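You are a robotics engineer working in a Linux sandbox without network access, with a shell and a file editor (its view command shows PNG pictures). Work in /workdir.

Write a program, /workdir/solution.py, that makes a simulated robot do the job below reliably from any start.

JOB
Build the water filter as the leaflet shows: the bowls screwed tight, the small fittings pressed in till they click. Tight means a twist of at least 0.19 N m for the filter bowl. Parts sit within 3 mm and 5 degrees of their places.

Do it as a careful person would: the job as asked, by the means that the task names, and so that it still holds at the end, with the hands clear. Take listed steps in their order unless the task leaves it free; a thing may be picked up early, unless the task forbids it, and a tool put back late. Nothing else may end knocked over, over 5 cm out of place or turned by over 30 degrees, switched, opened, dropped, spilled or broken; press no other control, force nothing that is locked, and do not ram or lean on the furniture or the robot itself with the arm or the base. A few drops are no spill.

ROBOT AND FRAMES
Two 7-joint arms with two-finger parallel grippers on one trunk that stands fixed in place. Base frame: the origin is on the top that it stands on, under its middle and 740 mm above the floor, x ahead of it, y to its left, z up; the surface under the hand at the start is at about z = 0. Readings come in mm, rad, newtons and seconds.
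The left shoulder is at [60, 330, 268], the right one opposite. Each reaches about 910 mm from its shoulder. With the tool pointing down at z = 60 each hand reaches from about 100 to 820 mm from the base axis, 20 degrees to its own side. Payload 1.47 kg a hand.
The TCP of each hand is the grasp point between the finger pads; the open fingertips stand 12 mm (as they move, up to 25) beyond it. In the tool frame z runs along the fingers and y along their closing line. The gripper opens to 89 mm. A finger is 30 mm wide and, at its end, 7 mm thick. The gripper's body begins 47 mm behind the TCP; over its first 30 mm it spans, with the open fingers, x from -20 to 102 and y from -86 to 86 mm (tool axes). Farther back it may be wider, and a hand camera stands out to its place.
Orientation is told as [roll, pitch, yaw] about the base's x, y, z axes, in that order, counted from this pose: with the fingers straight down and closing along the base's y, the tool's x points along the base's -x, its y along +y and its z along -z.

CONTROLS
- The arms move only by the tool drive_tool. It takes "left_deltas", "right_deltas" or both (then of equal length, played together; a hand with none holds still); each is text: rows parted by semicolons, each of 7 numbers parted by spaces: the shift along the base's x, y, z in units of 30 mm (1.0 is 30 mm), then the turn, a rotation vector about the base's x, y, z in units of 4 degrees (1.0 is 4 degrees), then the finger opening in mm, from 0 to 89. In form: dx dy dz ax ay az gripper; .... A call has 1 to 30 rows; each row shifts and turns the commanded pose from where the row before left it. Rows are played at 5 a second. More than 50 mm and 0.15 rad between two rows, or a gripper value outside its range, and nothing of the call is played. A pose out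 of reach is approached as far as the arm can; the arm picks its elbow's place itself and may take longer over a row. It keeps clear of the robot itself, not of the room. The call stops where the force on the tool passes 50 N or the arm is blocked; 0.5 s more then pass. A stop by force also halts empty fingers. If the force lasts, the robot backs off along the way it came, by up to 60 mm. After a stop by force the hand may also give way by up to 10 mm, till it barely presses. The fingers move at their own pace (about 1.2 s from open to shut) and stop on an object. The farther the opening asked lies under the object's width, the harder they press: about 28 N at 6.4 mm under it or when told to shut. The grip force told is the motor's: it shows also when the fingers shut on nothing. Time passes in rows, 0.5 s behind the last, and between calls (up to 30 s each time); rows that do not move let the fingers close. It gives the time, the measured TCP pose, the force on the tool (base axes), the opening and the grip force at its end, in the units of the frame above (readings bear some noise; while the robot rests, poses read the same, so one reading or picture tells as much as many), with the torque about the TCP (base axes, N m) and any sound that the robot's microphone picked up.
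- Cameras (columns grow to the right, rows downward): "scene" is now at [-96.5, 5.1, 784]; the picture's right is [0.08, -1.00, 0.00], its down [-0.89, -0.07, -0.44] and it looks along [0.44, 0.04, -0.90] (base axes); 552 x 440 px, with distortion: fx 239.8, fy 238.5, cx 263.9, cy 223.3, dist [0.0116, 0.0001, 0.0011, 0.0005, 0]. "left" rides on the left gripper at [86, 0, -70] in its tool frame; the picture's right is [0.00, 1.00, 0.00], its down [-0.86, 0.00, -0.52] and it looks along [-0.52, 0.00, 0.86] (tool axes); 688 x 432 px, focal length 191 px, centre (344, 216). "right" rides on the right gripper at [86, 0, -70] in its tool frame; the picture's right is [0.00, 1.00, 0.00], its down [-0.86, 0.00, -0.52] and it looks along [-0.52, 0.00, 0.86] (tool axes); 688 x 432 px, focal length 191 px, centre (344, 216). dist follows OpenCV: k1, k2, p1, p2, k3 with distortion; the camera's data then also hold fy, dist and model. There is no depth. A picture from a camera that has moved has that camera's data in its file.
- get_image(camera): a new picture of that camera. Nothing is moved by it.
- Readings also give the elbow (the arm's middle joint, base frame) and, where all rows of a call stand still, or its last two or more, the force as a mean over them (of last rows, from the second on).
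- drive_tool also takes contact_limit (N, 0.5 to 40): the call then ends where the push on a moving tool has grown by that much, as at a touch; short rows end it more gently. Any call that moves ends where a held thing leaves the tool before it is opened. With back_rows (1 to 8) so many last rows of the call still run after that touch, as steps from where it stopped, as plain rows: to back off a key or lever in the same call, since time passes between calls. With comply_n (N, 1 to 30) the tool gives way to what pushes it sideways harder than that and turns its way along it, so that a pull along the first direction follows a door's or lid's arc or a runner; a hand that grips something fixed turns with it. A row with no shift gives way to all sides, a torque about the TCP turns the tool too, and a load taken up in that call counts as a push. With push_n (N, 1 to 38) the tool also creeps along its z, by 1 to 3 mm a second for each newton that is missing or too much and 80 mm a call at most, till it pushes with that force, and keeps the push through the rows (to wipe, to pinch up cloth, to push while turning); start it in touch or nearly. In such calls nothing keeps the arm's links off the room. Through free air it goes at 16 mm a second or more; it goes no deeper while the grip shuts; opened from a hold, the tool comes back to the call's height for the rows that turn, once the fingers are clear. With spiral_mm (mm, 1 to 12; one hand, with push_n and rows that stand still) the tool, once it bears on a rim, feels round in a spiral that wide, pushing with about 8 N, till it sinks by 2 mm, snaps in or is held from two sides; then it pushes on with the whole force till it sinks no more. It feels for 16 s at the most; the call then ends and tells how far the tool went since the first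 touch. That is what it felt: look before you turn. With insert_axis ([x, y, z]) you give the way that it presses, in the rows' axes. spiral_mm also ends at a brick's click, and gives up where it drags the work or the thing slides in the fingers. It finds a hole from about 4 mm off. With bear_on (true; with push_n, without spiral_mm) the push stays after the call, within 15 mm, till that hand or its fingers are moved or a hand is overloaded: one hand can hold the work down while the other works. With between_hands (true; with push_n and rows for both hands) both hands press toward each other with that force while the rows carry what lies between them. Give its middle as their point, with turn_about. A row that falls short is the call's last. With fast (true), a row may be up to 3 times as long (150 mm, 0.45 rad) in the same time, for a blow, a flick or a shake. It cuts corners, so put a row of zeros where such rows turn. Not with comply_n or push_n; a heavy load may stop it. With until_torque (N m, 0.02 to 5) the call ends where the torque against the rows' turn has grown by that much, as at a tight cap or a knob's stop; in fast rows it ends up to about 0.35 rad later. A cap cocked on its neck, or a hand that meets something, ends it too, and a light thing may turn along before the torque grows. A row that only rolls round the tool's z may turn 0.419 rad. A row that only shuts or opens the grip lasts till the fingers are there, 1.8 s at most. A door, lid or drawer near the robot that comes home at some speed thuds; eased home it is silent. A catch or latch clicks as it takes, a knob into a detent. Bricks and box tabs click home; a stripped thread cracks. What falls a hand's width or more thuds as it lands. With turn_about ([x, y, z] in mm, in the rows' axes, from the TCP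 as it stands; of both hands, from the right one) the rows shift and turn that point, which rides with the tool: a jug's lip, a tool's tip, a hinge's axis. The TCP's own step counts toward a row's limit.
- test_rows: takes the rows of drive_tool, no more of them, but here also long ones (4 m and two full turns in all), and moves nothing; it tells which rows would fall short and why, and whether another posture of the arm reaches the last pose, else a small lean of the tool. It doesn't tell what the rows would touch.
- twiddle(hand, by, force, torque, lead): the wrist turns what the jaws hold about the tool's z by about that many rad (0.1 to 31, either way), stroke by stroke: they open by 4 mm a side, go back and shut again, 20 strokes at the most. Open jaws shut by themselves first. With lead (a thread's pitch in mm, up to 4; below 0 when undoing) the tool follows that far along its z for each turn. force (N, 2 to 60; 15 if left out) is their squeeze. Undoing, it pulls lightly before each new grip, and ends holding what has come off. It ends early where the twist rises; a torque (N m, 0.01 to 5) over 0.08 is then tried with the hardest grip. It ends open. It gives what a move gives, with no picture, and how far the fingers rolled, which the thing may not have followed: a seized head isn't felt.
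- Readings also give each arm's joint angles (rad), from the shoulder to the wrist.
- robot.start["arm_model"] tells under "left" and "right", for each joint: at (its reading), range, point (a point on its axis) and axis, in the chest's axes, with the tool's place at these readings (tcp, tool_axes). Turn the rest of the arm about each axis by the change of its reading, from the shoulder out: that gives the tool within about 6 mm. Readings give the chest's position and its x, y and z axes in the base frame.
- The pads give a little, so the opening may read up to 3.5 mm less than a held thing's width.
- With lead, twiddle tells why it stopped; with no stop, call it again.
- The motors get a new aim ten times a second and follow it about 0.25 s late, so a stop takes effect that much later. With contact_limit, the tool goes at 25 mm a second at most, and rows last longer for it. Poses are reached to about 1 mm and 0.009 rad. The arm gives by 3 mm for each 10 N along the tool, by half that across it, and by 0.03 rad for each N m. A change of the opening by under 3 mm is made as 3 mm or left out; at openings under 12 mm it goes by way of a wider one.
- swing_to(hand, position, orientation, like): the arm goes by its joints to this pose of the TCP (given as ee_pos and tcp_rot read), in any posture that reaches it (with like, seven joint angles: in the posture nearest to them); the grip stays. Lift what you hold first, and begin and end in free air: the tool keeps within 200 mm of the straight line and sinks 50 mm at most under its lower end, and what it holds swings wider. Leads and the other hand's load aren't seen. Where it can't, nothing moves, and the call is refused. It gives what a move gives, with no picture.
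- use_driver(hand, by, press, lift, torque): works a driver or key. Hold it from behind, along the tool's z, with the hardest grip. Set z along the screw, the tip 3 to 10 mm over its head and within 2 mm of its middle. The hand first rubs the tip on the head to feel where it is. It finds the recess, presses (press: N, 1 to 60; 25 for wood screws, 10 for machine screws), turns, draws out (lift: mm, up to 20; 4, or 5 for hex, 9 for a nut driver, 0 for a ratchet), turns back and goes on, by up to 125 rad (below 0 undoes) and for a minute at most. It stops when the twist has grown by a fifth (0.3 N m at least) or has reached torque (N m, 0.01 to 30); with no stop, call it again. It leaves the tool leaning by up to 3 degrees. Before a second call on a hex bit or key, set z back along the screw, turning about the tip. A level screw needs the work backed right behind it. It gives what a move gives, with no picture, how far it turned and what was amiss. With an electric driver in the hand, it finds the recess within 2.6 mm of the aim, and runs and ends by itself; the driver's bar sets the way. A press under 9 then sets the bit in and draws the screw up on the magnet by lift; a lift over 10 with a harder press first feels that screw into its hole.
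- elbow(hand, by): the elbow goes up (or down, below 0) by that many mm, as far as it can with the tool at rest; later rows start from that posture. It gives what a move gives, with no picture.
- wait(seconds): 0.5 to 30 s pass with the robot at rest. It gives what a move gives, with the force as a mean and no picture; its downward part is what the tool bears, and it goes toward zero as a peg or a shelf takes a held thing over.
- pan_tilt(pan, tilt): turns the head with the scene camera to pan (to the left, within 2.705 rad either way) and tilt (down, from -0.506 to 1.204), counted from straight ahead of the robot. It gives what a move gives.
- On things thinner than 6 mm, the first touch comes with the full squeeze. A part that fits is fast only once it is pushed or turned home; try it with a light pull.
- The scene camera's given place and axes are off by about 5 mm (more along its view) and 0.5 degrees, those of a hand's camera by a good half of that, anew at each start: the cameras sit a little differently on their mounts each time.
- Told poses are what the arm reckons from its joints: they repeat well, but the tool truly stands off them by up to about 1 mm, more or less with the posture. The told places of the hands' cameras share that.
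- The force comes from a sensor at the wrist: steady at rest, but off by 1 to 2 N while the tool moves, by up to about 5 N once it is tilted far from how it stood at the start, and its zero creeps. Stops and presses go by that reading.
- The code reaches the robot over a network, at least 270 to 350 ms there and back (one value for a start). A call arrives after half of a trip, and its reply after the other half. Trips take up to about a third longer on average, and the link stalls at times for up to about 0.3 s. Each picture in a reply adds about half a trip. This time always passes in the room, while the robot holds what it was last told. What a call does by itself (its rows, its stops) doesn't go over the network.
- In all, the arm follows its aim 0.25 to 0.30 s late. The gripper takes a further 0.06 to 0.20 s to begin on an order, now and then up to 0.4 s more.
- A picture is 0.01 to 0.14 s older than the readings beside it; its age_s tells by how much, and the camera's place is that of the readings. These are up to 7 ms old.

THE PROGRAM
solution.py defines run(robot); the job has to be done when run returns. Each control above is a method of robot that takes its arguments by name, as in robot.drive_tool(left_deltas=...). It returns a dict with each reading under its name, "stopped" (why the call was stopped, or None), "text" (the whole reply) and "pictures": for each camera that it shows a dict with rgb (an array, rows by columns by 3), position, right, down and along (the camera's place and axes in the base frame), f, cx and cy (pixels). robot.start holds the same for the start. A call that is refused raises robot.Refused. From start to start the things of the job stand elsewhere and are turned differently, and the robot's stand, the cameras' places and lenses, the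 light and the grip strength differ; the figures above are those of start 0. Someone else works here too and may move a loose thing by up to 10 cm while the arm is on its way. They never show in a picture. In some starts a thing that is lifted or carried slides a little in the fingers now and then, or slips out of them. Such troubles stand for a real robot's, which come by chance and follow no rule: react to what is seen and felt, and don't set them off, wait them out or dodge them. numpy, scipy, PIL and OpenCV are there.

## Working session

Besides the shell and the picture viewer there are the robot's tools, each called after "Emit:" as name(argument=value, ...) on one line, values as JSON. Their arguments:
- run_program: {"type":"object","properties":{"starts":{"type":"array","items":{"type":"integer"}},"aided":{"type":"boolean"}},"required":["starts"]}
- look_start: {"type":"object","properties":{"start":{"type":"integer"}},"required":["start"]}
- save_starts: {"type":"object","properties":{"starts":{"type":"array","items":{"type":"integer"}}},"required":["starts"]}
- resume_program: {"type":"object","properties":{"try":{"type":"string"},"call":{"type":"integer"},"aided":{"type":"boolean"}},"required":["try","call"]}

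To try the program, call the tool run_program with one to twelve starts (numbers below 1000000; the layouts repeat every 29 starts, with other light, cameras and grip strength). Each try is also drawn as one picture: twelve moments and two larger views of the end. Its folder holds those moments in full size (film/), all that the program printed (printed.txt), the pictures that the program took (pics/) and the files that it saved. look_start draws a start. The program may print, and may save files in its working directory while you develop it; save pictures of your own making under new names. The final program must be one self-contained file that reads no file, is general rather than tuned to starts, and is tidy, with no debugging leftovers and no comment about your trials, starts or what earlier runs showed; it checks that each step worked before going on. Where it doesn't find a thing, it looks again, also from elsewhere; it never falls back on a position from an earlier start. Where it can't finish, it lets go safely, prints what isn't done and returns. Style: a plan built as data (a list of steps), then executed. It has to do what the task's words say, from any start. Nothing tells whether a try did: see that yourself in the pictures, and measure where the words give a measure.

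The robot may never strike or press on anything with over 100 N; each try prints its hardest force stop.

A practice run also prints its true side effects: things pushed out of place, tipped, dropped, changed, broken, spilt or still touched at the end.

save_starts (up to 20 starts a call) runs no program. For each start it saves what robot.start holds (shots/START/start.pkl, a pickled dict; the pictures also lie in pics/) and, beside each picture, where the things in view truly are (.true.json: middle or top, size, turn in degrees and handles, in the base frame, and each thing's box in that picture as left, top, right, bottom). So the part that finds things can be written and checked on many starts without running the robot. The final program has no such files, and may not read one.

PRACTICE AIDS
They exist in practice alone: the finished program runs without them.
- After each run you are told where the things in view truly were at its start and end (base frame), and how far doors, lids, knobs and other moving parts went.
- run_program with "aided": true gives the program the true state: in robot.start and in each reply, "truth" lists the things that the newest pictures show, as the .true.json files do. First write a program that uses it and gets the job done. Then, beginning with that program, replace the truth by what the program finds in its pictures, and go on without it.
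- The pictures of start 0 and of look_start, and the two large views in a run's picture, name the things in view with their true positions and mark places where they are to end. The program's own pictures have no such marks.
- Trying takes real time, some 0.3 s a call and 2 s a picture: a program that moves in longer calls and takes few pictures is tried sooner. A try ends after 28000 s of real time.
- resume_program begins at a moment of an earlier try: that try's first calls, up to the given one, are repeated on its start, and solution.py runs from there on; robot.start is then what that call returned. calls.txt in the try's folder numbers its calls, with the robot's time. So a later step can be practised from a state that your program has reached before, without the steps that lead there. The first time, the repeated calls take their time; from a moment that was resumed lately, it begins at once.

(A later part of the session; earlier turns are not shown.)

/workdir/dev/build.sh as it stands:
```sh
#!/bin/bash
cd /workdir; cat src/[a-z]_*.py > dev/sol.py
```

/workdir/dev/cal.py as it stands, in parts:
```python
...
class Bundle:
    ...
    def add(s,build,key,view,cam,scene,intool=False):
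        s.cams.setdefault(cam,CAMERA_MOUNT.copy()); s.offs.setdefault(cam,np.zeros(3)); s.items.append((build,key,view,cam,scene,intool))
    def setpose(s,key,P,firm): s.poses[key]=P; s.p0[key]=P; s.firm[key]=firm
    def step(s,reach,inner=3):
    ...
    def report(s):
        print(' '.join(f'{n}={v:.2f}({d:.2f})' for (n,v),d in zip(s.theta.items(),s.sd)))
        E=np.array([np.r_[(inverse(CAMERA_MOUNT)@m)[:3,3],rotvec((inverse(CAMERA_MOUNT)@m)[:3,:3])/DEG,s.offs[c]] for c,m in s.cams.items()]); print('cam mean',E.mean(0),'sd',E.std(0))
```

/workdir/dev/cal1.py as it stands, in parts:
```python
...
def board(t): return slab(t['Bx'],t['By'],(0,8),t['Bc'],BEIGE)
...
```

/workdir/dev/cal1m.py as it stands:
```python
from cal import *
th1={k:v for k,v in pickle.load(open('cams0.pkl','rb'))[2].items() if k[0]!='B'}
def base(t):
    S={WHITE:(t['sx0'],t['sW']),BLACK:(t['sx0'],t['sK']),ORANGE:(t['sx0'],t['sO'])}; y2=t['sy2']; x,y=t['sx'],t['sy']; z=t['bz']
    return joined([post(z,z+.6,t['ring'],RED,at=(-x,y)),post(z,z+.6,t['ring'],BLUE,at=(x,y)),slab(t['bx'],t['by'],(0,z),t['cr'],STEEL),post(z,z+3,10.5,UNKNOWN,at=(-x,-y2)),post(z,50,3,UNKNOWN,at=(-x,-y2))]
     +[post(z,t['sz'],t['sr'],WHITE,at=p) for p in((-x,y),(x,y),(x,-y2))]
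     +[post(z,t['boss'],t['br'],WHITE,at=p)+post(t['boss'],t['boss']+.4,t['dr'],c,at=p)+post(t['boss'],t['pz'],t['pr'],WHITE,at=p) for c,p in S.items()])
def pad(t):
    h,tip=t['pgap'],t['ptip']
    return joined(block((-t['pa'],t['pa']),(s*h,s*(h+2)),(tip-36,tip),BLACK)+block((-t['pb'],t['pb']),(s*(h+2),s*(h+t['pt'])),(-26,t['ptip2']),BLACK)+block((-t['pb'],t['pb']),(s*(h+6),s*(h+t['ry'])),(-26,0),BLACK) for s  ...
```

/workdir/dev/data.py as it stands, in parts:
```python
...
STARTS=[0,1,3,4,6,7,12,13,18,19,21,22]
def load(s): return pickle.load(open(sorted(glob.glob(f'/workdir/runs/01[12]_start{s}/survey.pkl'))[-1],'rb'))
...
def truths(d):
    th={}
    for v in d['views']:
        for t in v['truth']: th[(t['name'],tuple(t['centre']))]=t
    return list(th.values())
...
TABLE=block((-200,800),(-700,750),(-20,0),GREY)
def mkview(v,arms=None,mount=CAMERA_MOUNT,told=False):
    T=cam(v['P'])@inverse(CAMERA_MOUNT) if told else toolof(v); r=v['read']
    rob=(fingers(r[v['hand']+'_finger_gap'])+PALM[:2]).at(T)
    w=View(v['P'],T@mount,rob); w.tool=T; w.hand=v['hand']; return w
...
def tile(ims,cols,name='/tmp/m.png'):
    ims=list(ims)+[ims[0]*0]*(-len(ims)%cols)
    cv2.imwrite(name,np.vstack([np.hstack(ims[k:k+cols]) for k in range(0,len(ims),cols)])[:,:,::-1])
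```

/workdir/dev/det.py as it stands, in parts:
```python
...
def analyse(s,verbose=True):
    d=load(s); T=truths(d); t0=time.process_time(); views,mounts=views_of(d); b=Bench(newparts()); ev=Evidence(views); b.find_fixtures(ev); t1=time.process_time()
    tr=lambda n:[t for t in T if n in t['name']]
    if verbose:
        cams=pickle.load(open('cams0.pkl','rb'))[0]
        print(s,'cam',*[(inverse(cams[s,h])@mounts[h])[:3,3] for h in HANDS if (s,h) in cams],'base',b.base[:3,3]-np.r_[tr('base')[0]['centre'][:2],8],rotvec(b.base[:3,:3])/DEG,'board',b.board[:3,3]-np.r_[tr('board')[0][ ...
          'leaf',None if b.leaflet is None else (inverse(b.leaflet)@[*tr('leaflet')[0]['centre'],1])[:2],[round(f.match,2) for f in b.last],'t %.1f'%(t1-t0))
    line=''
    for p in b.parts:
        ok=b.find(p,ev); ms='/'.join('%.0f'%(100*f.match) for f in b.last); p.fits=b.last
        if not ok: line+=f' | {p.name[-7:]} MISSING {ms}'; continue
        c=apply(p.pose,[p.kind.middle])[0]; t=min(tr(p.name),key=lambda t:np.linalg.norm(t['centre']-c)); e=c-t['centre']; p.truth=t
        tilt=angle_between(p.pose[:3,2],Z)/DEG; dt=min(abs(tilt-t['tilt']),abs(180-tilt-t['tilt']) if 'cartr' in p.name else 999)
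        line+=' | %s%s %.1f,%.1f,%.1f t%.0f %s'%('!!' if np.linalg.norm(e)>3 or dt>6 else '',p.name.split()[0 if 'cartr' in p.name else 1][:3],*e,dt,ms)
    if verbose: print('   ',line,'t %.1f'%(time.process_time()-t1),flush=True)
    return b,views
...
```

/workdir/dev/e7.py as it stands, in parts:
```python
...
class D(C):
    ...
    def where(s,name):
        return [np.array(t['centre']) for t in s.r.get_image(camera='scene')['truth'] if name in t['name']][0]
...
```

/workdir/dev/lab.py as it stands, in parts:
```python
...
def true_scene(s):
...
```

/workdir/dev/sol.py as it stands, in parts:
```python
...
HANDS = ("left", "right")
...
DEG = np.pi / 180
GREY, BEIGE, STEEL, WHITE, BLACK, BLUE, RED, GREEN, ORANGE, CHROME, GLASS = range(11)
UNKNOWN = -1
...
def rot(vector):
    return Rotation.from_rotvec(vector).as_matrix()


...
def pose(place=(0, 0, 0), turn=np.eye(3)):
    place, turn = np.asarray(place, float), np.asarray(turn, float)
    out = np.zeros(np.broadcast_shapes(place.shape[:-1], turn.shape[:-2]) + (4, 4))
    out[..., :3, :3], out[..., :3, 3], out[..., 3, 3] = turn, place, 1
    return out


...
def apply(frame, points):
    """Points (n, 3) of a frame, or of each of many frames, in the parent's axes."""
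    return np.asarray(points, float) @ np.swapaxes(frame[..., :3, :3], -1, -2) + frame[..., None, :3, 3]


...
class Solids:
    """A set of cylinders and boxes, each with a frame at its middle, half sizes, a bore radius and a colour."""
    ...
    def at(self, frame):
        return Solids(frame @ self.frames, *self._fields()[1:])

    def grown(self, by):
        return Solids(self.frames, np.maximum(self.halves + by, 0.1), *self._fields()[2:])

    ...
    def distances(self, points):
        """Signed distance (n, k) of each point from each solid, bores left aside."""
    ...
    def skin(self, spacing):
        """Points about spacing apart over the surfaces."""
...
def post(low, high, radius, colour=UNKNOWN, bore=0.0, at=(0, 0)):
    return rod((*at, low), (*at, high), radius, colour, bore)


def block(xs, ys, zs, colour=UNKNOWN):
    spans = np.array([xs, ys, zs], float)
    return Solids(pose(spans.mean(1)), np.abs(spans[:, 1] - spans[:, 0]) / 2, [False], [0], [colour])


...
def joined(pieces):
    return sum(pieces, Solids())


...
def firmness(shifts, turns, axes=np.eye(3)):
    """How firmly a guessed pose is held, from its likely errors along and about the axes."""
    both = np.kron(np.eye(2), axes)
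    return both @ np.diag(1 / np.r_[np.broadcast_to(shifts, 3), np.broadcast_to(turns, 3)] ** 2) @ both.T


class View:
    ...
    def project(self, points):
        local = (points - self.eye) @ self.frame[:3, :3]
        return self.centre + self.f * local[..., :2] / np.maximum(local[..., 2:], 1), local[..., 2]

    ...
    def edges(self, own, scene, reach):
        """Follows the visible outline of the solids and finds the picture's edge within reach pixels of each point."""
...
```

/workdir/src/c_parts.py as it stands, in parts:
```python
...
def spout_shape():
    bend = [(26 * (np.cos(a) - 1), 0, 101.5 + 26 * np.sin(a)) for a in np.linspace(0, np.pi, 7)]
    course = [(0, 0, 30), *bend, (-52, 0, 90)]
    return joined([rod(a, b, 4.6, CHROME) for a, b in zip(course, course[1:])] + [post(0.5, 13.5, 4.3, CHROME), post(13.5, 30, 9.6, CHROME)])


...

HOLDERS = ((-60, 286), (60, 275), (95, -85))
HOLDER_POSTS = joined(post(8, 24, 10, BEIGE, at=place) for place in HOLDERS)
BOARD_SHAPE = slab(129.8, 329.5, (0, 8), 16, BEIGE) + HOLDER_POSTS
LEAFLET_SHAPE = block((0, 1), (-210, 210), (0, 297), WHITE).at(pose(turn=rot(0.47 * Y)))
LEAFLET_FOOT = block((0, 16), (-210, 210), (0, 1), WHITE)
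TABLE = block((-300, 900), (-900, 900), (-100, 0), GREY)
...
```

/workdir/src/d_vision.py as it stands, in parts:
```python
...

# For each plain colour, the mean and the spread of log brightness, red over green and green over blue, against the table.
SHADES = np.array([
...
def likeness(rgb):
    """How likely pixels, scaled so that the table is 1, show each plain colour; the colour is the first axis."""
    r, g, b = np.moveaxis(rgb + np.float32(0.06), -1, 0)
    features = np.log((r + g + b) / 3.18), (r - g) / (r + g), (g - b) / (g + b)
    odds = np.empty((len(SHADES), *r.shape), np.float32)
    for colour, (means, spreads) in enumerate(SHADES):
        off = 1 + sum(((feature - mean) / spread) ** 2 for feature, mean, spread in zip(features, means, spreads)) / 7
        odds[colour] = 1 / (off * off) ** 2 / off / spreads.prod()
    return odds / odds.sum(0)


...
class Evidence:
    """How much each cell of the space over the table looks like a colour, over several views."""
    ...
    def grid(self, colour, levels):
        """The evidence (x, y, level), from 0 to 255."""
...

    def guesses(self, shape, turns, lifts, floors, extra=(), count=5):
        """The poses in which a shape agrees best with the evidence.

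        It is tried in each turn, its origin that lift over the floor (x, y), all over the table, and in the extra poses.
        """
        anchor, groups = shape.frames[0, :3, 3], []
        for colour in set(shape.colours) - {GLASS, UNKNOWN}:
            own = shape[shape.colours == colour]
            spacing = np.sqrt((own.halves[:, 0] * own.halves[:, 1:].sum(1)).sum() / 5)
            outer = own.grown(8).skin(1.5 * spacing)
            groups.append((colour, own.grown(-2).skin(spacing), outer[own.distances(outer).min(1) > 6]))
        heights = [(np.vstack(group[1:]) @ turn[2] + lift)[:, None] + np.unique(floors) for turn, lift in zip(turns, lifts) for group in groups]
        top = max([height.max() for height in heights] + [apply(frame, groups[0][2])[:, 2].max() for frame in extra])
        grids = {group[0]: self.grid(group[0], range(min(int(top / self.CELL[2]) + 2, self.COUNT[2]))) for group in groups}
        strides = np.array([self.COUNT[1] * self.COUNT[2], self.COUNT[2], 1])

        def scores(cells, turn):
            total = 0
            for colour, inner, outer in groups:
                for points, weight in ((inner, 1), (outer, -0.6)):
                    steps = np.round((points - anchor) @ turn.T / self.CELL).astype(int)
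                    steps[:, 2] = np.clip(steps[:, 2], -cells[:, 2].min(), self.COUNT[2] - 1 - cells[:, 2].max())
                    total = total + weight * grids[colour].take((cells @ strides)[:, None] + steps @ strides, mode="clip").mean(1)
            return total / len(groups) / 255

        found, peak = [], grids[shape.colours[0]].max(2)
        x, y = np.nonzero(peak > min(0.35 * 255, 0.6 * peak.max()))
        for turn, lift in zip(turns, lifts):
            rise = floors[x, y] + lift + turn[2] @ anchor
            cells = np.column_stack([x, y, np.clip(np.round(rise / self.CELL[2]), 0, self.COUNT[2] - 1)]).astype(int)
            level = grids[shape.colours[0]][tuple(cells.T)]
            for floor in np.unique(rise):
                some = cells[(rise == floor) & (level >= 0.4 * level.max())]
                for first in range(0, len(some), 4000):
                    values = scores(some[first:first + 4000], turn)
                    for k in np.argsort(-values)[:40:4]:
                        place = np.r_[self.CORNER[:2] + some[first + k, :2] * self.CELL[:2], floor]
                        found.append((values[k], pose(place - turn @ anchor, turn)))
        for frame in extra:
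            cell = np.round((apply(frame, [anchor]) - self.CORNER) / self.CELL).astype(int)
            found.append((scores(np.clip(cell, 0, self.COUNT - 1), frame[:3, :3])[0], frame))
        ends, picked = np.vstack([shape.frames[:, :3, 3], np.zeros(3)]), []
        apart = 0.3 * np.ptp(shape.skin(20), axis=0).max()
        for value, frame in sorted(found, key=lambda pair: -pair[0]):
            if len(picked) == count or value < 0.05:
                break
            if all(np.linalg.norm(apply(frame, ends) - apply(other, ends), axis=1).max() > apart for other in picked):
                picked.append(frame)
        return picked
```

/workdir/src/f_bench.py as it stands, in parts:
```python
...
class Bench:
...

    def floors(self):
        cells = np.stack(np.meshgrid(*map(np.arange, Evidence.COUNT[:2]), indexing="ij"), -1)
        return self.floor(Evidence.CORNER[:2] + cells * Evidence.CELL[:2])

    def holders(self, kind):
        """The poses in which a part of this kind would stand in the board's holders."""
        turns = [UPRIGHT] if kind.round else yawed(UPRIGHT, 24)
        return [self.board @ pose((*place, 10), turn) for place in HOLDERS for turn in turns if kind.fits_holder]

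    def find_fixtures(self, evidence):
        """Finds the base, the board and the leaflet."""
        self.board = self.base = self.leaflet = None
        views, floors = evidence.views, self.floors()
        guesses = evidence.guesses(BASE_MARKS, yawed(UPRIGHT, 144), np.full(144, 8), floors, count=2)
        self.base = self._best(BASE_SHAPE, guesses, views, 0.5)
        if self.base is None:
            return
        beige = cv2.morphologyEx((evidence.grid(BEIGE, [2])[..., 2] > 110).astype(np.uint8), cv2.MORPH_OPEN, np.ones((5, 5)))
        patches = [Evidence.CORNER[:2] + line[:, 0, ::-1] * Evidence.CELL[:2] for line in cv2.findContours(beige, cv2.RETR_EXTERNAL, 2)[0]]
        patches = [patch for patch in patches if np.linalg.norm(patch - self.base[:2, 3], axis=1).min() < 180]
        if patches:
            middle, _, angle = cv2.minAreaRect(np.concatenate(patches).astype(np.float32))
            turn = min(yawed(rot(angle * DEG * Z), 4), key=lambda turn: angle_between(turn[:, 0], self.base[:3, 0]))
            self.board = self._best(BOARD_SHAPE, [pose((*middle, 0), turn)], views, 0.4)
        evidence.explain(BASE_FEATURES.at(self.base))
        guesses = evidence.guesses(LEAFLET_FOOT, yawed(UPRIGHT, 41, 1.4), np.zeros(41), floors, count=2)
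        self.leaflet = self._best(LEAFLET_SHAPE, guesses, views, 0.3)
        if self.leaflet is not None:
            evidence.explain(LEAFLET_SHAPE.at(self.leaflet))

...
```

View /tmp/m.png

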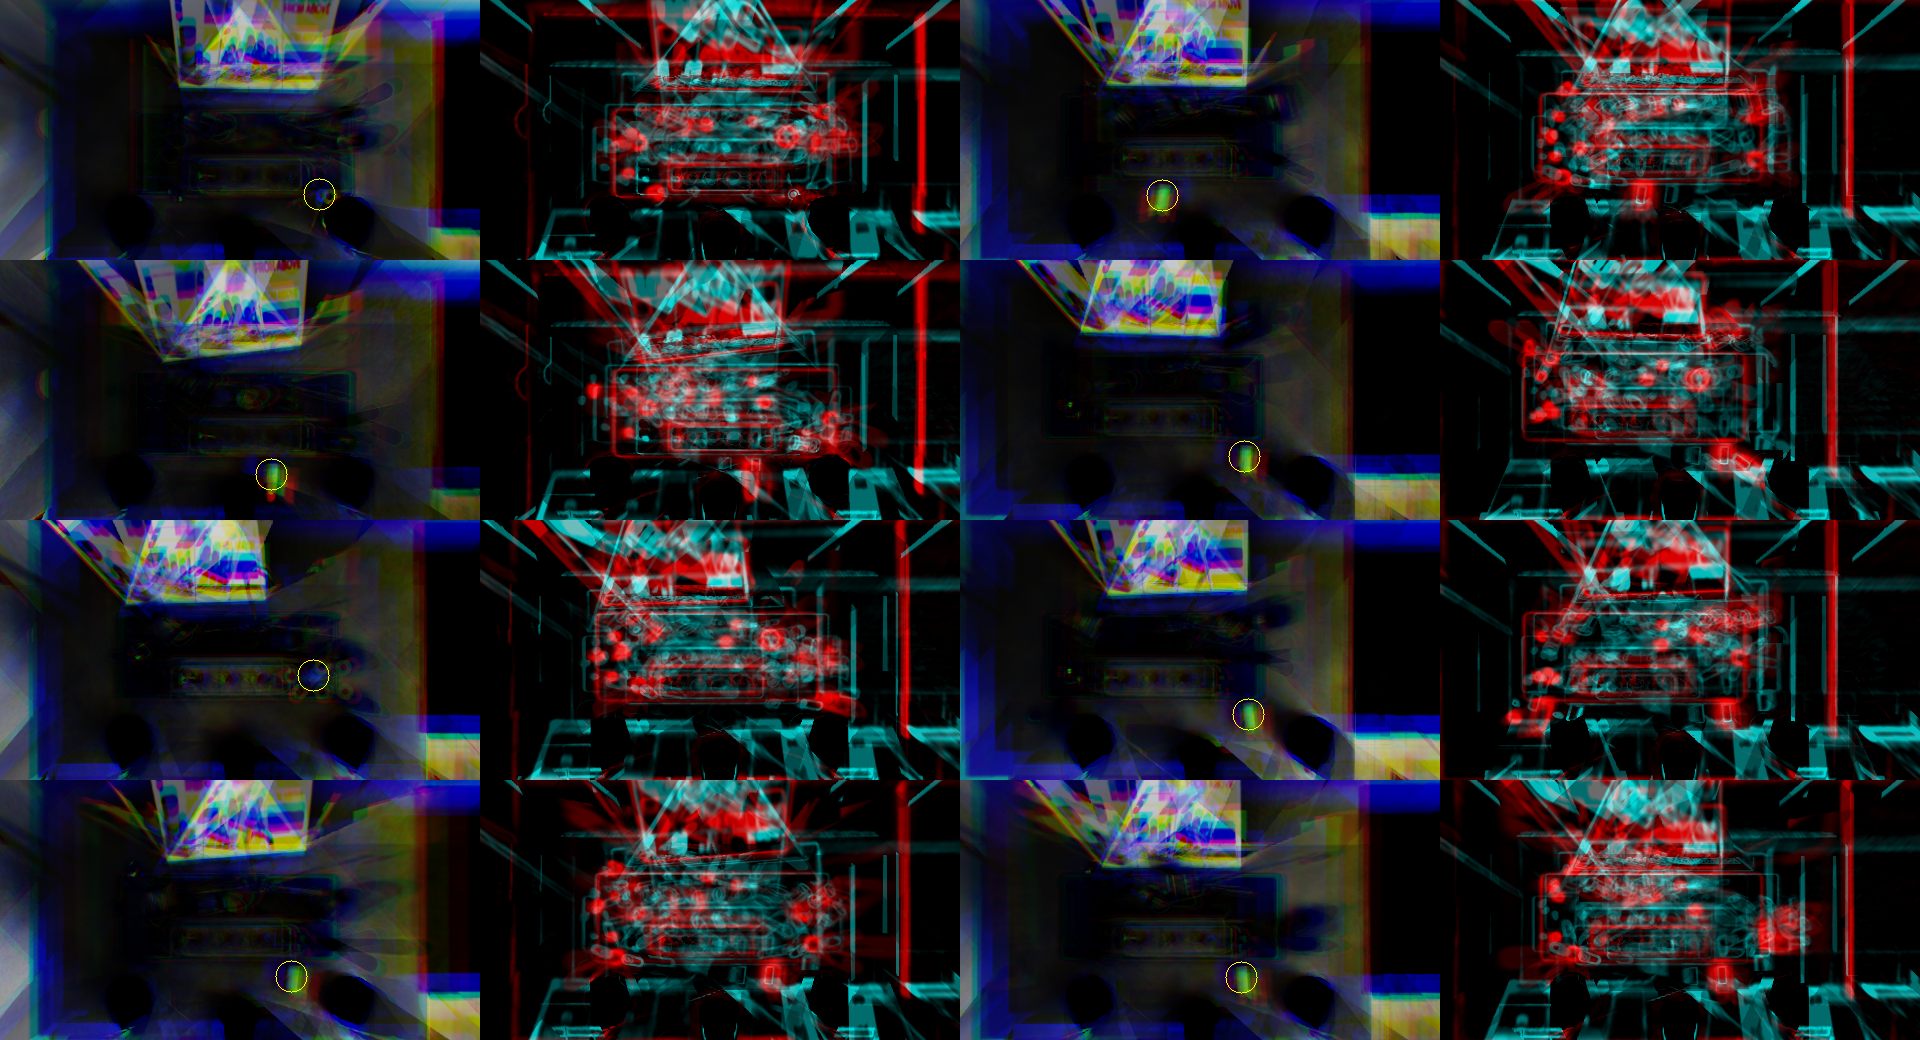

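```bash
cd /workdir/dev; cat > t9.py <<'E'
from data import *
for s in STARTS[:8]:
    d=load(s); line=''
    for v in d['views']:
        w=mkview(v); r,g,b=w.table; fg=w.rgb[290:330,215:235].reshape(-1,3).mean(0); line+=' %s %3.0f %+.3f %+.3f f%2.0f|'%(v['hand'][0],g,(r-g)/(r+g),(g-b)/(g+b),fg[1])
    print(s,line)
for n in 'K W bowl el el2 kn sp st baseL baseL2 baseM baseM2 baseR baseR2'.split():
    v=pickle.load(open(f'../runs/004_start0/{n}.pkl','rb')); v['hand']=min(HANDS,key=lambda h:np.linalg.norm(np.array(v['read'][h+'_ee_pos'])-v['P']['position'])); w=mkview(v); r,g,b=w.table
    print(n,'%s %3.0f %+.3f %+.3f'%(v['hand'][0],g,(r-g)/(r+g),(g-b)/(g+b)),w.rgb[290:330,215:235].mean().round(),w.rgb.mean().round(),end=' | ')
E
python3 t9.py
```

```text
0  l 125 +0.016 +0.046 f29| l 127 +0.019 +0.041 f25| l 112 +0.018 +0.042 f23| l 115 +0.025 +0.045 f25| r 141 +0.011 +0.041 f35| r 113 +0.009 +0.032 f25| r 133 +0.004 +0.031 f28| r 141 +0.007 +0.033 f27|
1  l 101 +0.029 +0.058 f21| l 105 +0.032 +0.050 f22| l 110 +0.033 +0.055 f22| l  89 +0.027 +0.060 f16| r 136 +0.014 +0.042 f26| r 116 +0.009 +0.040 f21| r 130 +0.011 +0.040 f20| r 128 +0.012 +0.032 f21|
3  l 120 +0.036 +0.081 f67| l 142 +0.037 +0.068 f66| l 145 +0.037 +0.078 f63| l 131 +0.040 +0.078 f60| r 154 +0.022 +0.062 f41| r 134 +0.025 +0.063 f35| r 141 +0.017 +0.056 f34| r 147 +0.023 +0.058 f32|
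4  l 120 +0.016 +0.048 f38| l 128 +0.019 +0.049 f39| l 117 +0.013 +0.049 f34| l 130 +0.019 +0.057 f41| r 138 +0.011 +0.045 f32| r 118 +0.013 +0.049 f29| r 140 +0.011 +0.041 f31| r 139 +0.011 +0.037 f30|
6  l 124 +0.039 +0.042 f38| l 133 +0.036 +0.039 f41| l 132 +0.036 +0.043 f36| l 118 +0.041 +0.044 f35| r 144 +0.043 +0.055 f32| r 119 +0.040 +0.058 f28| r 139 +0.045 +0.053 f30| r 155 +0.043 +0.054 f36|
7  l 104 +0.041 +0.069 f36| l 122 +0.043 +0.066 f39| l 106 +0.041 +0.076 f34| l  95 +0.040 +0.073 f33| r 127 +0.045 +0.063 f22| r 118 +0.045 +0.054 f22| r 128 +0.045 +0.058 f22| r 134 +0.046 +0.055 f24|
12  l 122 +0.012 +0.034 f31| l 135 +0.015 +0.042 f39| l 121 +0.020 +0.043 f29| l 133 +0.022 +0.043 f32| r 182 +0.022 +0.034 f42| r 144 +0.024 +0.032 f33| r 171 +0.017 +0.030 f30| r 171 +0.020 +0.030 f28|
13  l 106 +0.000 +0.029 f49| l 109 +0.000 +0.033 f52| l 118 -0.002 +0.031 f47| l 109 +0.000 +0.038 f50| r 122 +0.008 +0.030 f43| r 105 +0.005 +0.029 f39| r 123 +0.004 +0.029 f40| r 115 +0.004 +0.027 f29|
K l 104 +0.019 +0.051 32.0 108.0 | W r 125 +0.008 +0.033 28.0 119.0 | bowl l 106 +0.019 +0.044 31.0 105.0 | el l 108 +0.018 +0.049 83.0 104.0 | el2 l 103 +0.019 +0.046 25.0 100.0 | kn l  94 +0.026 +0.056 26.0 101.0 | sp r 144 +0.014 +0.040 28.0 123.0 | st l 109 +0.018 +0.048 29.0 114.0 | baseL l 129 +0.011 +0.036 30.0 118.0 | baseL2 l 123 +0.024 +0.051 28.0 112.0 | baseM l 131 +0.011 +0.031 25.0 111.0 | baseM2 l 129 +0.015 +0.045 29.0 121.0 | baseR r 136 +0.000 +0.026 29.0 116.0 | baseR2 r 136 +0.000 +0.026 28.0 120.0 | 
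```

```bash
cd /workdir/dev; cat > t10.py <<'E'
from cal import *
from lab import true_scene
th=dict(lw=210,ll=290,la=22,lx=0,hr=10,hz=24,h1x=-60,h1y=286,h2x=60,h2y=275,h3x=95,h3y=-85,hb=5)
def leaf(t): return block((0,1),(-t['lw'],t['lw']),(0,t['ll']),WHITE).at(pose((t['lx'],0,0),rot(t['la']*DEG*Y)))
def holders(t): return joined(post(t['hz'],t['hz']+.1,t['hb'],BLACK,at=(t[f'h{k}x'],t[f'h{k}y'])) for k in (1,2))
cams,offs,_=pickle.load(open('cams0.pkl','rb')); B=Bundle(th); B.camsig=(2.5,.002)
from cal1m import base,pad,th1
B.theta.update(th1); B.t0.update(th1)
for s in [0,1,3,4,6,7,13,22]:
    d,P,Q,parts=true_scene(s); t=[t for t in truths(d) if 'leaf' in t['name']][0]; R=rot(Z*(t['yaw']+90)*DEG); L=pose(np.r_[t['centre'][:2],0]-96*R[:,0],R)
    B.setpose((s,'l'),L,firmness((.4,.4,.1),(.001,.001,.005))); B.setpose(s,P,firmness(.1,.0003)); B.setpose((s,'b'),Q,firmness(.1,.0003))
    for v in d['views']:
        w=mkview(v); key=(s,w.hand); B.add(base,s,w,key,TABLE+BOARD_SHAPE.at(Q)); B.add(pad,None,w,key,Solids()); B.add(leaf,(s,'l'),w,key,TABLE); B.add(holders,(s,'b'),w,key,TABLE+BOARD_SHAPE.at(Q)); B.cams[key]=cams[key].copy(); B.offs[key]=offs[key].copy()
for r in (10,8,4,3,2): B.step(r,2)
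B.report()
it=[x for x in B.items if x[0] is leaf]; ih=[x for x in B.items if x[0] is holders]
def full(x):
    w=x[2]; e=w.edges(leaf(B.theta).at(B.poses[x[1]]),TABLE,3); im=w.rgb.copy()
    if e:
        for p,f in zip(w.project(e.points)[0],e.found): cv2.circle(im,tuple(p.round().astype(int)),1,(0,255,0) if f else (255,0,0),-1)
    return im
tile([full(it[k]) for k in (0,1,2,3,5,6)],3)
E
python3 t10.py
```

```text
10 {'base': (0.47, 0.99), 'pad': (0.241, 0.98), 'leaf': (0.727, 0.93), 'holders': (0.545, 0.73)}
8 {'base': (0.482, 0.98), 'pad': (0.234, 0.98), 'leaf': (0.592, 0.94)}
4 {'base': (0.428, 0.97), 'pad': (0.209, 0.97), 'leaf': (0.371, 0.91), 'holders': (0.772, 0.49)}
3 {'base': (0.394, 0.96), 'pad': (0.205, 0.97), 'leaf': (0.29, 0.89)}
2 {'base': (0.383, 0.96), 'pad': (0.198, 0.97), 'leaf': (0.275, 0.86), 'holders': (0.504, 0.45)}
lw=210.82(0.06) ll=291.48(0.21) la=29.74(0.04) lx=0.05(0.16) hr=10.00(3.00) hz=20.92(0.14) h1x=-59.91(0.12) h1y=285.73(0.13) h2x=60.37(0.12) h2y=275.50(0.12) h3x=95.00(3.00) h3y=-85.00(3.00) hb=4.96(0.04) sW=88.10(0.16) sK=2.96(0.10) sO=-82.19(0.10) sy2=140.21(0.16) sx0=-0.09(0.06) bx=48.21(0.06) by=165.68(0.10) bz=27.37(0.11) cr=17.93(0.11) ring=14.56(0.08) sx=22.24(0.06) sy=142.48(0.12) sr=10.13(0.07) sz=44.63(0.20) br=21.58(0.06) boss=40.35(0.10) dr=21.30(0.05) pr=7.30(0.10) pz=55.41(0.25) pa=12.82(0.05) pb=14.16(0.05) pt=8.84(0.05) ptip=11.93(0.05) ptip2=13.95(0.08) pgap=43.98(0.03) ry=9.76(0.05)
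cam mean [-0.32 -1.41  2.05  0.03  0.02 -0.06  0.1   0.08 -1.3 ] sd [1.8  1.73 2.88 0.18 0.15 0.16 0.63 0.72 0.57]
```

View /tmp/m.png

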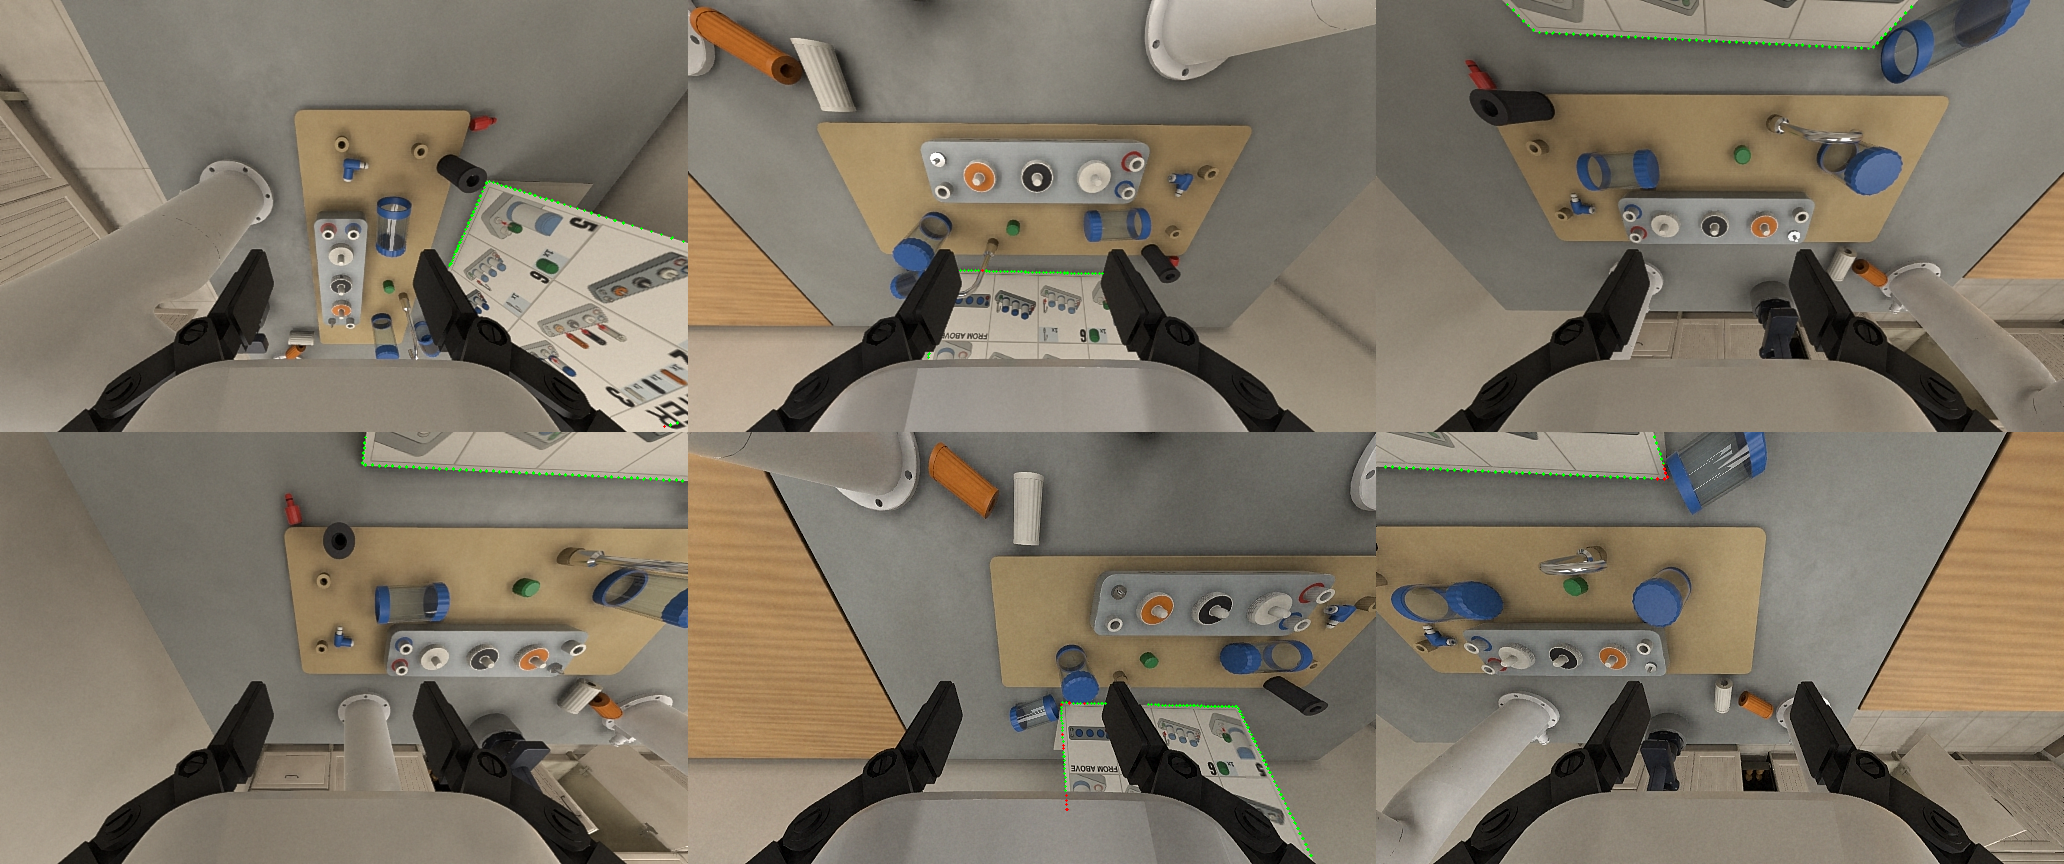

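```bash
cd /workdir
python3 - <<'E'
import re
s=open('src/c_parts.py').read()
s=s.replace("(-52, 0, 90)]","(-51.5, 0, 96)]")
s=s.replace("LEAFLET_SHAPE = block((0, 1), (-210, 210), (0, 297), WHITE).at(pose(turn=rot(0.47 * Y)))","LEAFLET_SHAPE = block((0, 1), (-210, 210), (0, 297), WHITE).at(pose(4 * Z, rot(30 * DEG * Y)))")
s=s.replace("LEAFLET_FOOT = block((0, 16), (-210, 210), (0, 1), WHITE)","LEAFLET_FOOT = block((0, 16), (-210, 210), (4, 5), WHITE)")
s=s.replace("(60, 275)","(60, 275.5)")
open('src/c_parts.py','w').write(s)
s=open('src/d_vision.py').read()
a=s.index('# For each plain'); b=s.index('Fit = ')
s=s[:a]+'''# How plain colours look against the table: mean and spread of log brightness, red over green and green over blue.
SHADES = [
    (GREY, (-0.05, -0.002, -0.002), (0.22, 0.014, 0.019)), (BEIGE, (-0.03, 0.065, 0.125), (0.26, 0.018, 0.032)),
    (STEEL, (0.12, -0.018, -0.026), (0.20, 0.013, 0.017)), (WHITE, (0.38, 0.006, 0.005), (0.17, 0.016, 0.021)),
    (WHITE, (-0.15, 0.020, 0.030), (0.30, 0.014, 0.020)), (BLACK, (-1.15, 0.015, -0.008), (0.36, 0.026, 0.036)),
    (BLUE, (-0.40, -0.20, -0.23), (0.33, 0.080, 0.060)), (BLUE, (-0.65, -0.07, -0.12), (0.25, 0.045, 0.050)),
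    (RED, (-0.55, 0.46, 0.04), (0.32, 0.100, 0.060)), (GREEN, (-0.55, -0.27, 0.22), (0.34, 0.090, 0.065)),
    (ORANGE, (-0.30, 0.26, 0.38), (0.35, 0.045, 0.085))]
'''+s[b:]
a=s.index('    odds = np.empty'); b=s.index('    return odds / odds')
s=s[:a]+'''    odds = np.zeros((CHROME, *r.shape), np.float32)
    for colour, means, spreads in SHADES:
        off = 1 + sum(((feature - mean) / spread) ** 2 for feature, mean, spread in zip(features, means, spreads)) / 7
        odds[colour] += 1 / (off * off) ** 2 / off / float(np.prod(spreads))
'''+s[b:]
a=s.index('    def guesses(')
s=s[:a]+'''    def guesses(self, shape, turns, lifts, floors, extra=(), count=5):
        """The poses in which a shape agrees best with the evidence.

        It is tried in each turn, its origin that lift over the floors (x, y) that are not NaN, and in the extra poses.
        """
        anchor, groups = shape.frames[0, :3, 3], []
        for colour in set(shape.colours) - {GLASS, UNKNOWN}:
            own = shape[shape.colours == colour]
            spacing = np.sqrt((own.halves[:, 0] * own.halves[:, 1:].sum(1)).sum() / 5)
            outer = own.grown(8).skin(1.5 * spacing)
            groups.append((colour, own.grown(-2).skin(spacing), outer[own.distances(outer).min(1) > 6]))
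        low, high = np.nanmin(floors), np.nanmax(floors)
        outers = np.vstack([group[2] for group in groups])
        top = max([(outers @ turn[2]).max() + lift + high for turn, lift in zip(turns, lifts)] + [apply(one, outers)[:, 2].max() for one in extra])
        grids = {group[0]: self.grid(group[0], range(min(int(top / self.CELL[2]) + 2, self.COUNT[2]))) for group in groups}
        strides = np.array([self.COUNT[1] * self.COUNT[2], self.COUNT[2], 1])

        def scores(cells, turn):
            total = 0
            for colour, inner, outer in groups:
                for points, weight in ((inner, 1), (outer, -0.7)):
                    steps = np.round((points - anchor) @ turn.T / self.CELL).astype(int)
                    steps[:, 2] = np.clip(steps[:, 2], -cells[:, 2].min(), self.COUNT[2] - 1 - cells[:, 2].max())
                    total = total + weight * grids[colour].take((cells @ strides)[:, None] + steps @ strides, mode="clip").mean(1)
            return total / len(groups) / 255

        found, peak = [], grids[shape.colours[0]].max(2) * np.isfinite(floors)
        x, y = np.nonzero(peak >= min(0.3 * 255, 0.6 * peak.max()))
        for turn, lift in zip(turns, lifts):
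            rise = floors[x, y] + lift + turn[2] @ anchor
            cells = np.column_stack([x, y, np.clip(np.round(rise / self.CELL[2]), 0, self.COUNT[2] - 1)]).astype(int)
            level = grids[shape.colours[0]][tuple(cells.T)]
            likely = np.argsort(level)[-6000:]
            likely = likely[level[likely] >= 0.3 * level.max()]
            for floor in np.unique(rise[likely]):
                some = cells[likely[rise[likely] == floor]]
                values = scores(some, turn)
                for k in np.argsort(-values)[:60:5]:
                    place = np.r_[self.CORNER[:2] + some[k, :2] * self.CELL[:2], floor]
                    found.append((values[k], place - turn @ anchor, turn))
        ends, picked = np.vstack([shape.frames[:, :3, 3], np.zeros(3)]), []
        apart = 0.3 * np.ptp(shape.skin(20), axis=0).max()
        for value, place, turn in sorted(found, key=lambda entry: -entry[0]):
            if len(picked) == count or value < 0.03:
                break
            if all(np.linalg.norm(place + ends @ turn.T - apply(other, ends), axis=1).max() > apart for other in picked):
                picked.append(pose(place, turn))
        cells = [np.clip(np.round((apply(one, [anchor]) - self.CORNER) / self.CELL).astype(int), 0, self.COUNT - 1) for one in extra]
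        values = np.array([scores(cell, one[:3, :3])[0] for cell, one in zip(cells, extra)])
        return picked + [extra[k] for k in np.argsort(-values)[:3] if values[k] > 0.03]
'''
s=s.replace("        low, high = np.nanmin(floors), np.nanmax(floors)\n","").replace("+ lift + high for","+ lift + np.nanmax(floors) for")
open('src/d_vision.py','w').write(s)
s=open('src/f_bench.py').read()
a=s.index('    def floors('); b=s.index('    def holders(')
s=s[:a]+'''    def floors(self):
        """The flat tops under the cells of the evidence, and NaN away from the work."""
        cells = np.stack(np.meshgrid(*map(np.arange, Evidence.COUNT[:2]), indexing="ij"), -1)
        places = Evidence.CORNER[:2] + cells * Evidence.CELL[:2]
        if self.board is None:
            return self.floor(places)
        near = (np.abs((places - self.board[:2, 3]) @ self.board[:2, :2]) < (360, 560)).all(-1)
        return np.where(near, self.floor(places), np.nan)

'''+s[b:]
s=s.replace("np.zeros(41), floors, count=2)","np.zeros(41), self.floors(), count=3)")
open('src/f_bench.py','w').write(s)
E
cd dev; ./build.sh; sed -i "s/c=apply(p.pose,\[p.kind.middle\])\[0\]; t=min/c=apply(p.pose,[p.kind.middle+(1.85*Z if p.kind is KNOB else 0)])[0]; t=min/; s/\[round(f.match,2) for f in b.last\]/[int(100*f.match) for f in b.last]/" det.py
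(python3 det.py 0 1 3 4 6 7 > /tmp/a.txt 2>&1 &  python3 det.py 12 13 18 19 21 22 > /tmp/b.txt 2>&1; wait); cat /tmp/a.txt /tmp/b.txt | sed 's/cam.*base/base/'
```

```text
0 base [-0.32  1.09 -1.6 ] [ 0.08  0.   -0.16] board [ 0.16  0.65 -1.23] leaf [96.55 -0.38] [62, 14, 17] t 9.5
     | bow -0.0,1.4,-1.6 t1 92/72/77/93/29 | bow 0.6,-0.1,-0.7 t0 92/72/77/39/30 | bow 0.3,0.1,-1.7 t0 79/13/16/6/12 | ora -0.9,-0.3,-2.6 t0 93/65/94/48/40 | kno 0.3,0.4,-1.6 t0 90/90/74/75/77 | sto 0.8,0.6,-2.1 t4 72/35/41/51/72 | elb 0.2,0.6,-1.4 t4 86/55/50/45/86 | bla 1.5,0.6,-1.4 t1 86/29/30/24/14 | whi -0.8,-0.1,-2.1 t1 89/48/47/31/35 | !!spo 0.9,0.3,-3.1 t1 31/36/36/31/41/71/63/59 t 15.2
1 base [ 0.58 -0.2  -0.65] [ 0.06 -0.01  0.02] board [ 0.6  -0.04 -0.46] leaf [96.26  0.34] [62, 17, 13] t 10.6
     | bow -0.2,-0.5,-0.6 t1 93/83/70/61/46 | bow 0.9,0.3,-0.3 t0 83/92/78/94/25 | bow 1.0,-0.3,-0.9 t0 87/11/23/17/13 | ora 0.2,-0.4,-0.1 t0 98/99/48/20/83 | kno 0.8,0.1,-0.5 t1 64/64/69/65/97 | sto -0.1,-0.0,-0.6 t0 96/50/62/47/92 | elb -0.6,-0.6,-0.2 t2 87/41/48/61/41/19/19 | bla -0.1,-0.5,-0.2 t0 94/25/30/38/32 | whi 0.8,-0.6,0.2 t1 92/41/28/13/27 | spo 0.8,1.3,-2.0 t3 34/48/26/35/26/57/46/52 t 13.9
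3 base [ 0.2   0.41 -1.21] [-0.   -0.   -0.09] board [ 0.4   0.78 -1.22] leaf [95.82  0.45] [62, 15, 9] t 12.0
     | bow 0.1,0.3,-2.2 t0 74/89/86/58/74 | bow 0.0,0.2,-0.9 t0 86/60/74/38/90 | bow -0.1,0.3,-0.2 t1 89/62/38/21/35 | ora 0.2,-0.3,-0.2 t0 98/16/27/23/21 | kno 0.7,-0.3,-1.2 t1 75/72/67/70/95 | !!sto -0.2,2.6,-3.1 t3 94/90/50/53/52 | elb 0.3,0.7,-1.7 t4 90/52/52/58/60 | bla -0.4,1.0,-1.3 t0 86/57/48/51/57 | whi -0.5,0.3,0.2 t0 81/27/67/27/28 | !!spo 1.0,-0.0,-3.7 t1 36/35/32/29/43/74/61/53 t 15.3
4 base [-0.46 -0.57 -1.  ] [ 0.02 -0.01 -0.14] board [-0.2  -0.65 -1.02] leaf [95.74  0.23] [56, 24, 7] t 11.1
     | bow 0.5,-1.2,-1.2 t1 91/71/89/86/40 | bow 0.4,-1.2,0.4 t0 89/86/42/73/53 | !!bow 0.8,-0.7,-3.5 t0 86/73/36/36/65 | ora -0.1,-0.9,-2.5 t1 94/31/91/30/31 | kno 0.4,-0.8,0.4 t1 55/57/57/58/75 | sto 0.3,-1.1,-2.3 t3 92/50/43/92/51 | elb 0.3,-1.7,-2.0 t0 81/49/43/39/46/21/19/17 | bla -0.2,-0.6,-1.3 t0 91/27/30/32/30 | whi -2.1,-1.1,-0.6 t1 87/33/37/19/27 | !!spo 0.2,0.4,-3.3 t0 29/28/29/56/31/64/40/47 t 14.8
6 base [-1.18 -0.55 -0.43] [0.08 0.   0.04] board [-0.94 -1.31 -0.76] leaf None [13, 10, 21] t 12.4
     | bow 0.1,-0.1,-1.2 t0 71/87/61/91/32 | bow -1.0,-0.5,0.4 t0 71/87/61/32/48 | bow -0.9,-0.3,0.1 t1 74/65/35/51/41 | ora 0.1,-0.5,-1.3 t0 93/93/59/29/65 | kno -0.9,0.4,-0.5 t2 69/59/70/63/91 | sto -2.5,-1.6,-0.2 t2 92/50/47/93/38 | !!elb -2.4,-1.9,-0.1 t0 33/74/36/42/43 | bla -0.9,-1.1,1.3 t1 92/23/38/32/31 | whi -1.1,-0.2,-1.6 t0 89/37/42/38/29 | !!spo 169.0,-1.3,-67.0 t85 51/53/60/57/55/56/44/51 t 14.6
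7 base [-0.66  0.6  -1.01] [ 0.08 -0.02 -0.07] board [-0.29  0.41 -0.95] leaf [96.49  0.39] [51, 14, 17] t 10.7
     | bow 0.3,0.7,-1.2 t1 84/78/44/77/93 | bow -0.0,0.4,-1.4 t0 84/79/14/15/19 | bow -0.0,0.8,-1.4 t0 78/12/22/13/52 | ora 0.1,1.0,0.7 t1 98/96/57/45/97 | kno -0.0,0.4,-0.9 t1 75/81/82/79/95 | sto -1.2,0.9,-2.5 t4 74/46/44/48/75 | elb 0.3,-0.2,-0.2 t3 87/43/42/49/32/13/14/15 | bla 0.0,0.5,-1.1 t0 98/23/27/15/28 | whi 0.2,0.8,0.1 t1 79/62/49/63/34 | spo -0.7,0.7,-0.1 t2 32/29/32/38/26/66/52/48 t 15.8
12 base [-0.08 -0.   -1.46] [ 0.06 -0.02 -0.15] board [ 0.13  0.12 -1.23] leaf [96.02  1.2 ] [73, 24, 6] t 10.0
     | bow 0.7,-0.5,-1.2 t0 93/87/79/27/28 | bow -0.3,-0.0,-1.3 t1 87/79/94/49/89 | bow 0.3,-0.3,-1.0 t0 87/13/10/11/11 | ora 0.1,-0.4,-0.4 t0 98/24/25/37/27 | kno 0.7,-0.7,-1.1 t1 72/70/71/97/97 | !!sto 0.8,0.6,-3.2 t2 92/50/94/54/56 | elb -0.2,-0.0,-1.9 t0 89/55/37/29/51/21/19/24 | bla 0.8,0.3,-1.8 t0 96/35/22/35/34 | whi 0.4,-0.3,0.2 t1 82/31/55/37/21 | spo 0.1,-0.9,-2.3 t1 25/41/28/51/25/74/41/61 t 12.4
13 base [ 0.01  0.26 -0.53] [ 0.04  0.02 -0.04] board [ 0.01  0.46 -0.82] leaf [96.57  0.23] [71, 21, 19] t 9.7
     | bow 0.1,0.6,-0.8 t1 86/66/91/91/73 | bow 0.1,0.5,-0.2 t1 86/66/91/78/28 | bow 0.4,0.8,-1.4 t0 86/66/32/56/30 | ora 0.2,0.7,-0.7 t0 92/27/20/19/34 | kno -0.2,0.1,-0.6 t1 74/76/65/96/96 | sto -0.3,0.2,-1.3 t2 96/54/54/53/96 | elb -0.7,0.1,-0.5 t2 38/34/49/86/37 | bla -0.2,-0.1,-0.7 t0 97/32/30/17/28 | whi 0.8,-1.0,0.3 t0 84/24/20/41/47 | !!spo -0.2,5.1,-1.0 t3 38/31/17/28/35/57/52/44 t 12.5
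18 base [ 0.58 -0.14 -0.59] [ 0.01 -0.04  0.05] board [ 0.44  0.12 -0.66] leaf [96.44 -0.23] [66, 19, 15] t 11.3
     | bow 1.2,-0.6,-0.3 t0 93/70/89/58/73 | bow 0.7,-0.8,-1.0 t1 89/58/73/55/26 | bow 0.1,-0.2,-1.7 t1 58/73/55/25/27 | !!ora -0.2,-0.2,-3.2 t1 91/91/56/91/28 | kno 0.4,0.0,0.2 t1 76/76/75/78/95 | sto -0.4,-0.2,-1.2 t3 92/59/55/55/56 | elb 0.8,-0.1,-0.1 t5 92/45/43/56/50/26/24/28 | bla 0.1,0.1,-0.1 t0 97/19/30/30/27 | whi -0.1,0.2,-0.9 t2 83/26/16/21/7 | spo 0.4,0.1,0.8 t1 48/37/44/31/28/59/50/40 t 16.3
19 base [-0.12  0.72 -1.31] [ 0.11 -0.02 -0.13] board [ 0.39 -0.05 -0.66] leaf [95.88  0.51] [69, 14, 8] t 11.5
     | bow 0.5,0.4,-1.0 t0 93/87/92/76/80 | bow 0.4,-0.3,-0.2 t0 87/92/80/34/58 | bow -0.2,-0.0,-2.3 t0 87/58/34/44/34 | ora 0.5,0.6,0.0 t0 94/47/89/91/48 | kno 0.3,0.2,-0.3 t2 65/64/63/65/95 | sto 1.3,-0.3,-2.3 t2 86/49/49/86/82 | elb 0.2,0.4,-2.2 t3 82/48/44/53/82/19/19/14 | bla 0.7,-0.7,-0.4 t0 71/25/30/41/36 | whi 0.7,0.5,-0.2 t1 89/32/15/24/31 | spo 0.0,0.1,-1.7 t1 40/32/31/48/39/67/54/54 t 15.8
21 base [-0.11 -0.24 -0.67] [ 0.04 -0.02 -0.06] board [-0.21 -0.34 -1.02] leaf [96.71 -0.27] [76, 14, 14] t 14.0
     | bow -0.3,0.1,-1.2 t0 84/86/86/73/37 | bow 0.0,-0.1,-1.0 t0 84/86/37/28/37 | bow 0.2,0.1,-1.3 t0 86/17/13/21/10 | ora -0.3,-0.5,-0.9 t0 97/31/28/21/84 | kno 0.3,0.0,-1.1 t2 72/69/74/73/96 | sto 0.3,-1.2,-1.1 t3 85/53/61/58/72 | !!elb -0.5,-0.1,-0.8 t6 84/51/54/54/38 | bla -0.2,-0.8,-1.2 t0 86/25/32/11/25 | whi -0.3,-0.2,-0.2 t0 94/27/22/30/20 | spo 0.4,-0.6,-1.0 t1 38/24/19/36/32/68/56/38 t 15.5
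22 base [-0.15  0.16 -0.46] [ 0.03  0.01 -0.25] board [-0.18  0.13 -0.81] leaf [96.8  18.29] [39, 18, 9] t 11.3
     | bow 0.1,-0.7,-0.7 t1 83/70/76/86/40 | bow -0.3,0.9,-0.1 t1 83/70/76/43/50 | bow -1.3,-0.0,-0.4 t0 76/50/43/44/54 | ora -0.1,0.8,-1.5 t0 78/18/24/25/26 | kno 0.5,0.3,0.5 t4 63/66/52/52/80 | sto 1.2,0.3,-1.1 t1 93/49/56/88/94 | elb -0.2,0.2,-0.4 t3 27/17/33/23/26/90/91/93 | bla 0.2,-0.1,0.1 t0 94/27/22/28/28 | rtridge MISSING 31/29/25/32/31 | spo -0.1,1.8,-0.3 t2 47/42/40/31/50/59/49/42 t 14.8
```

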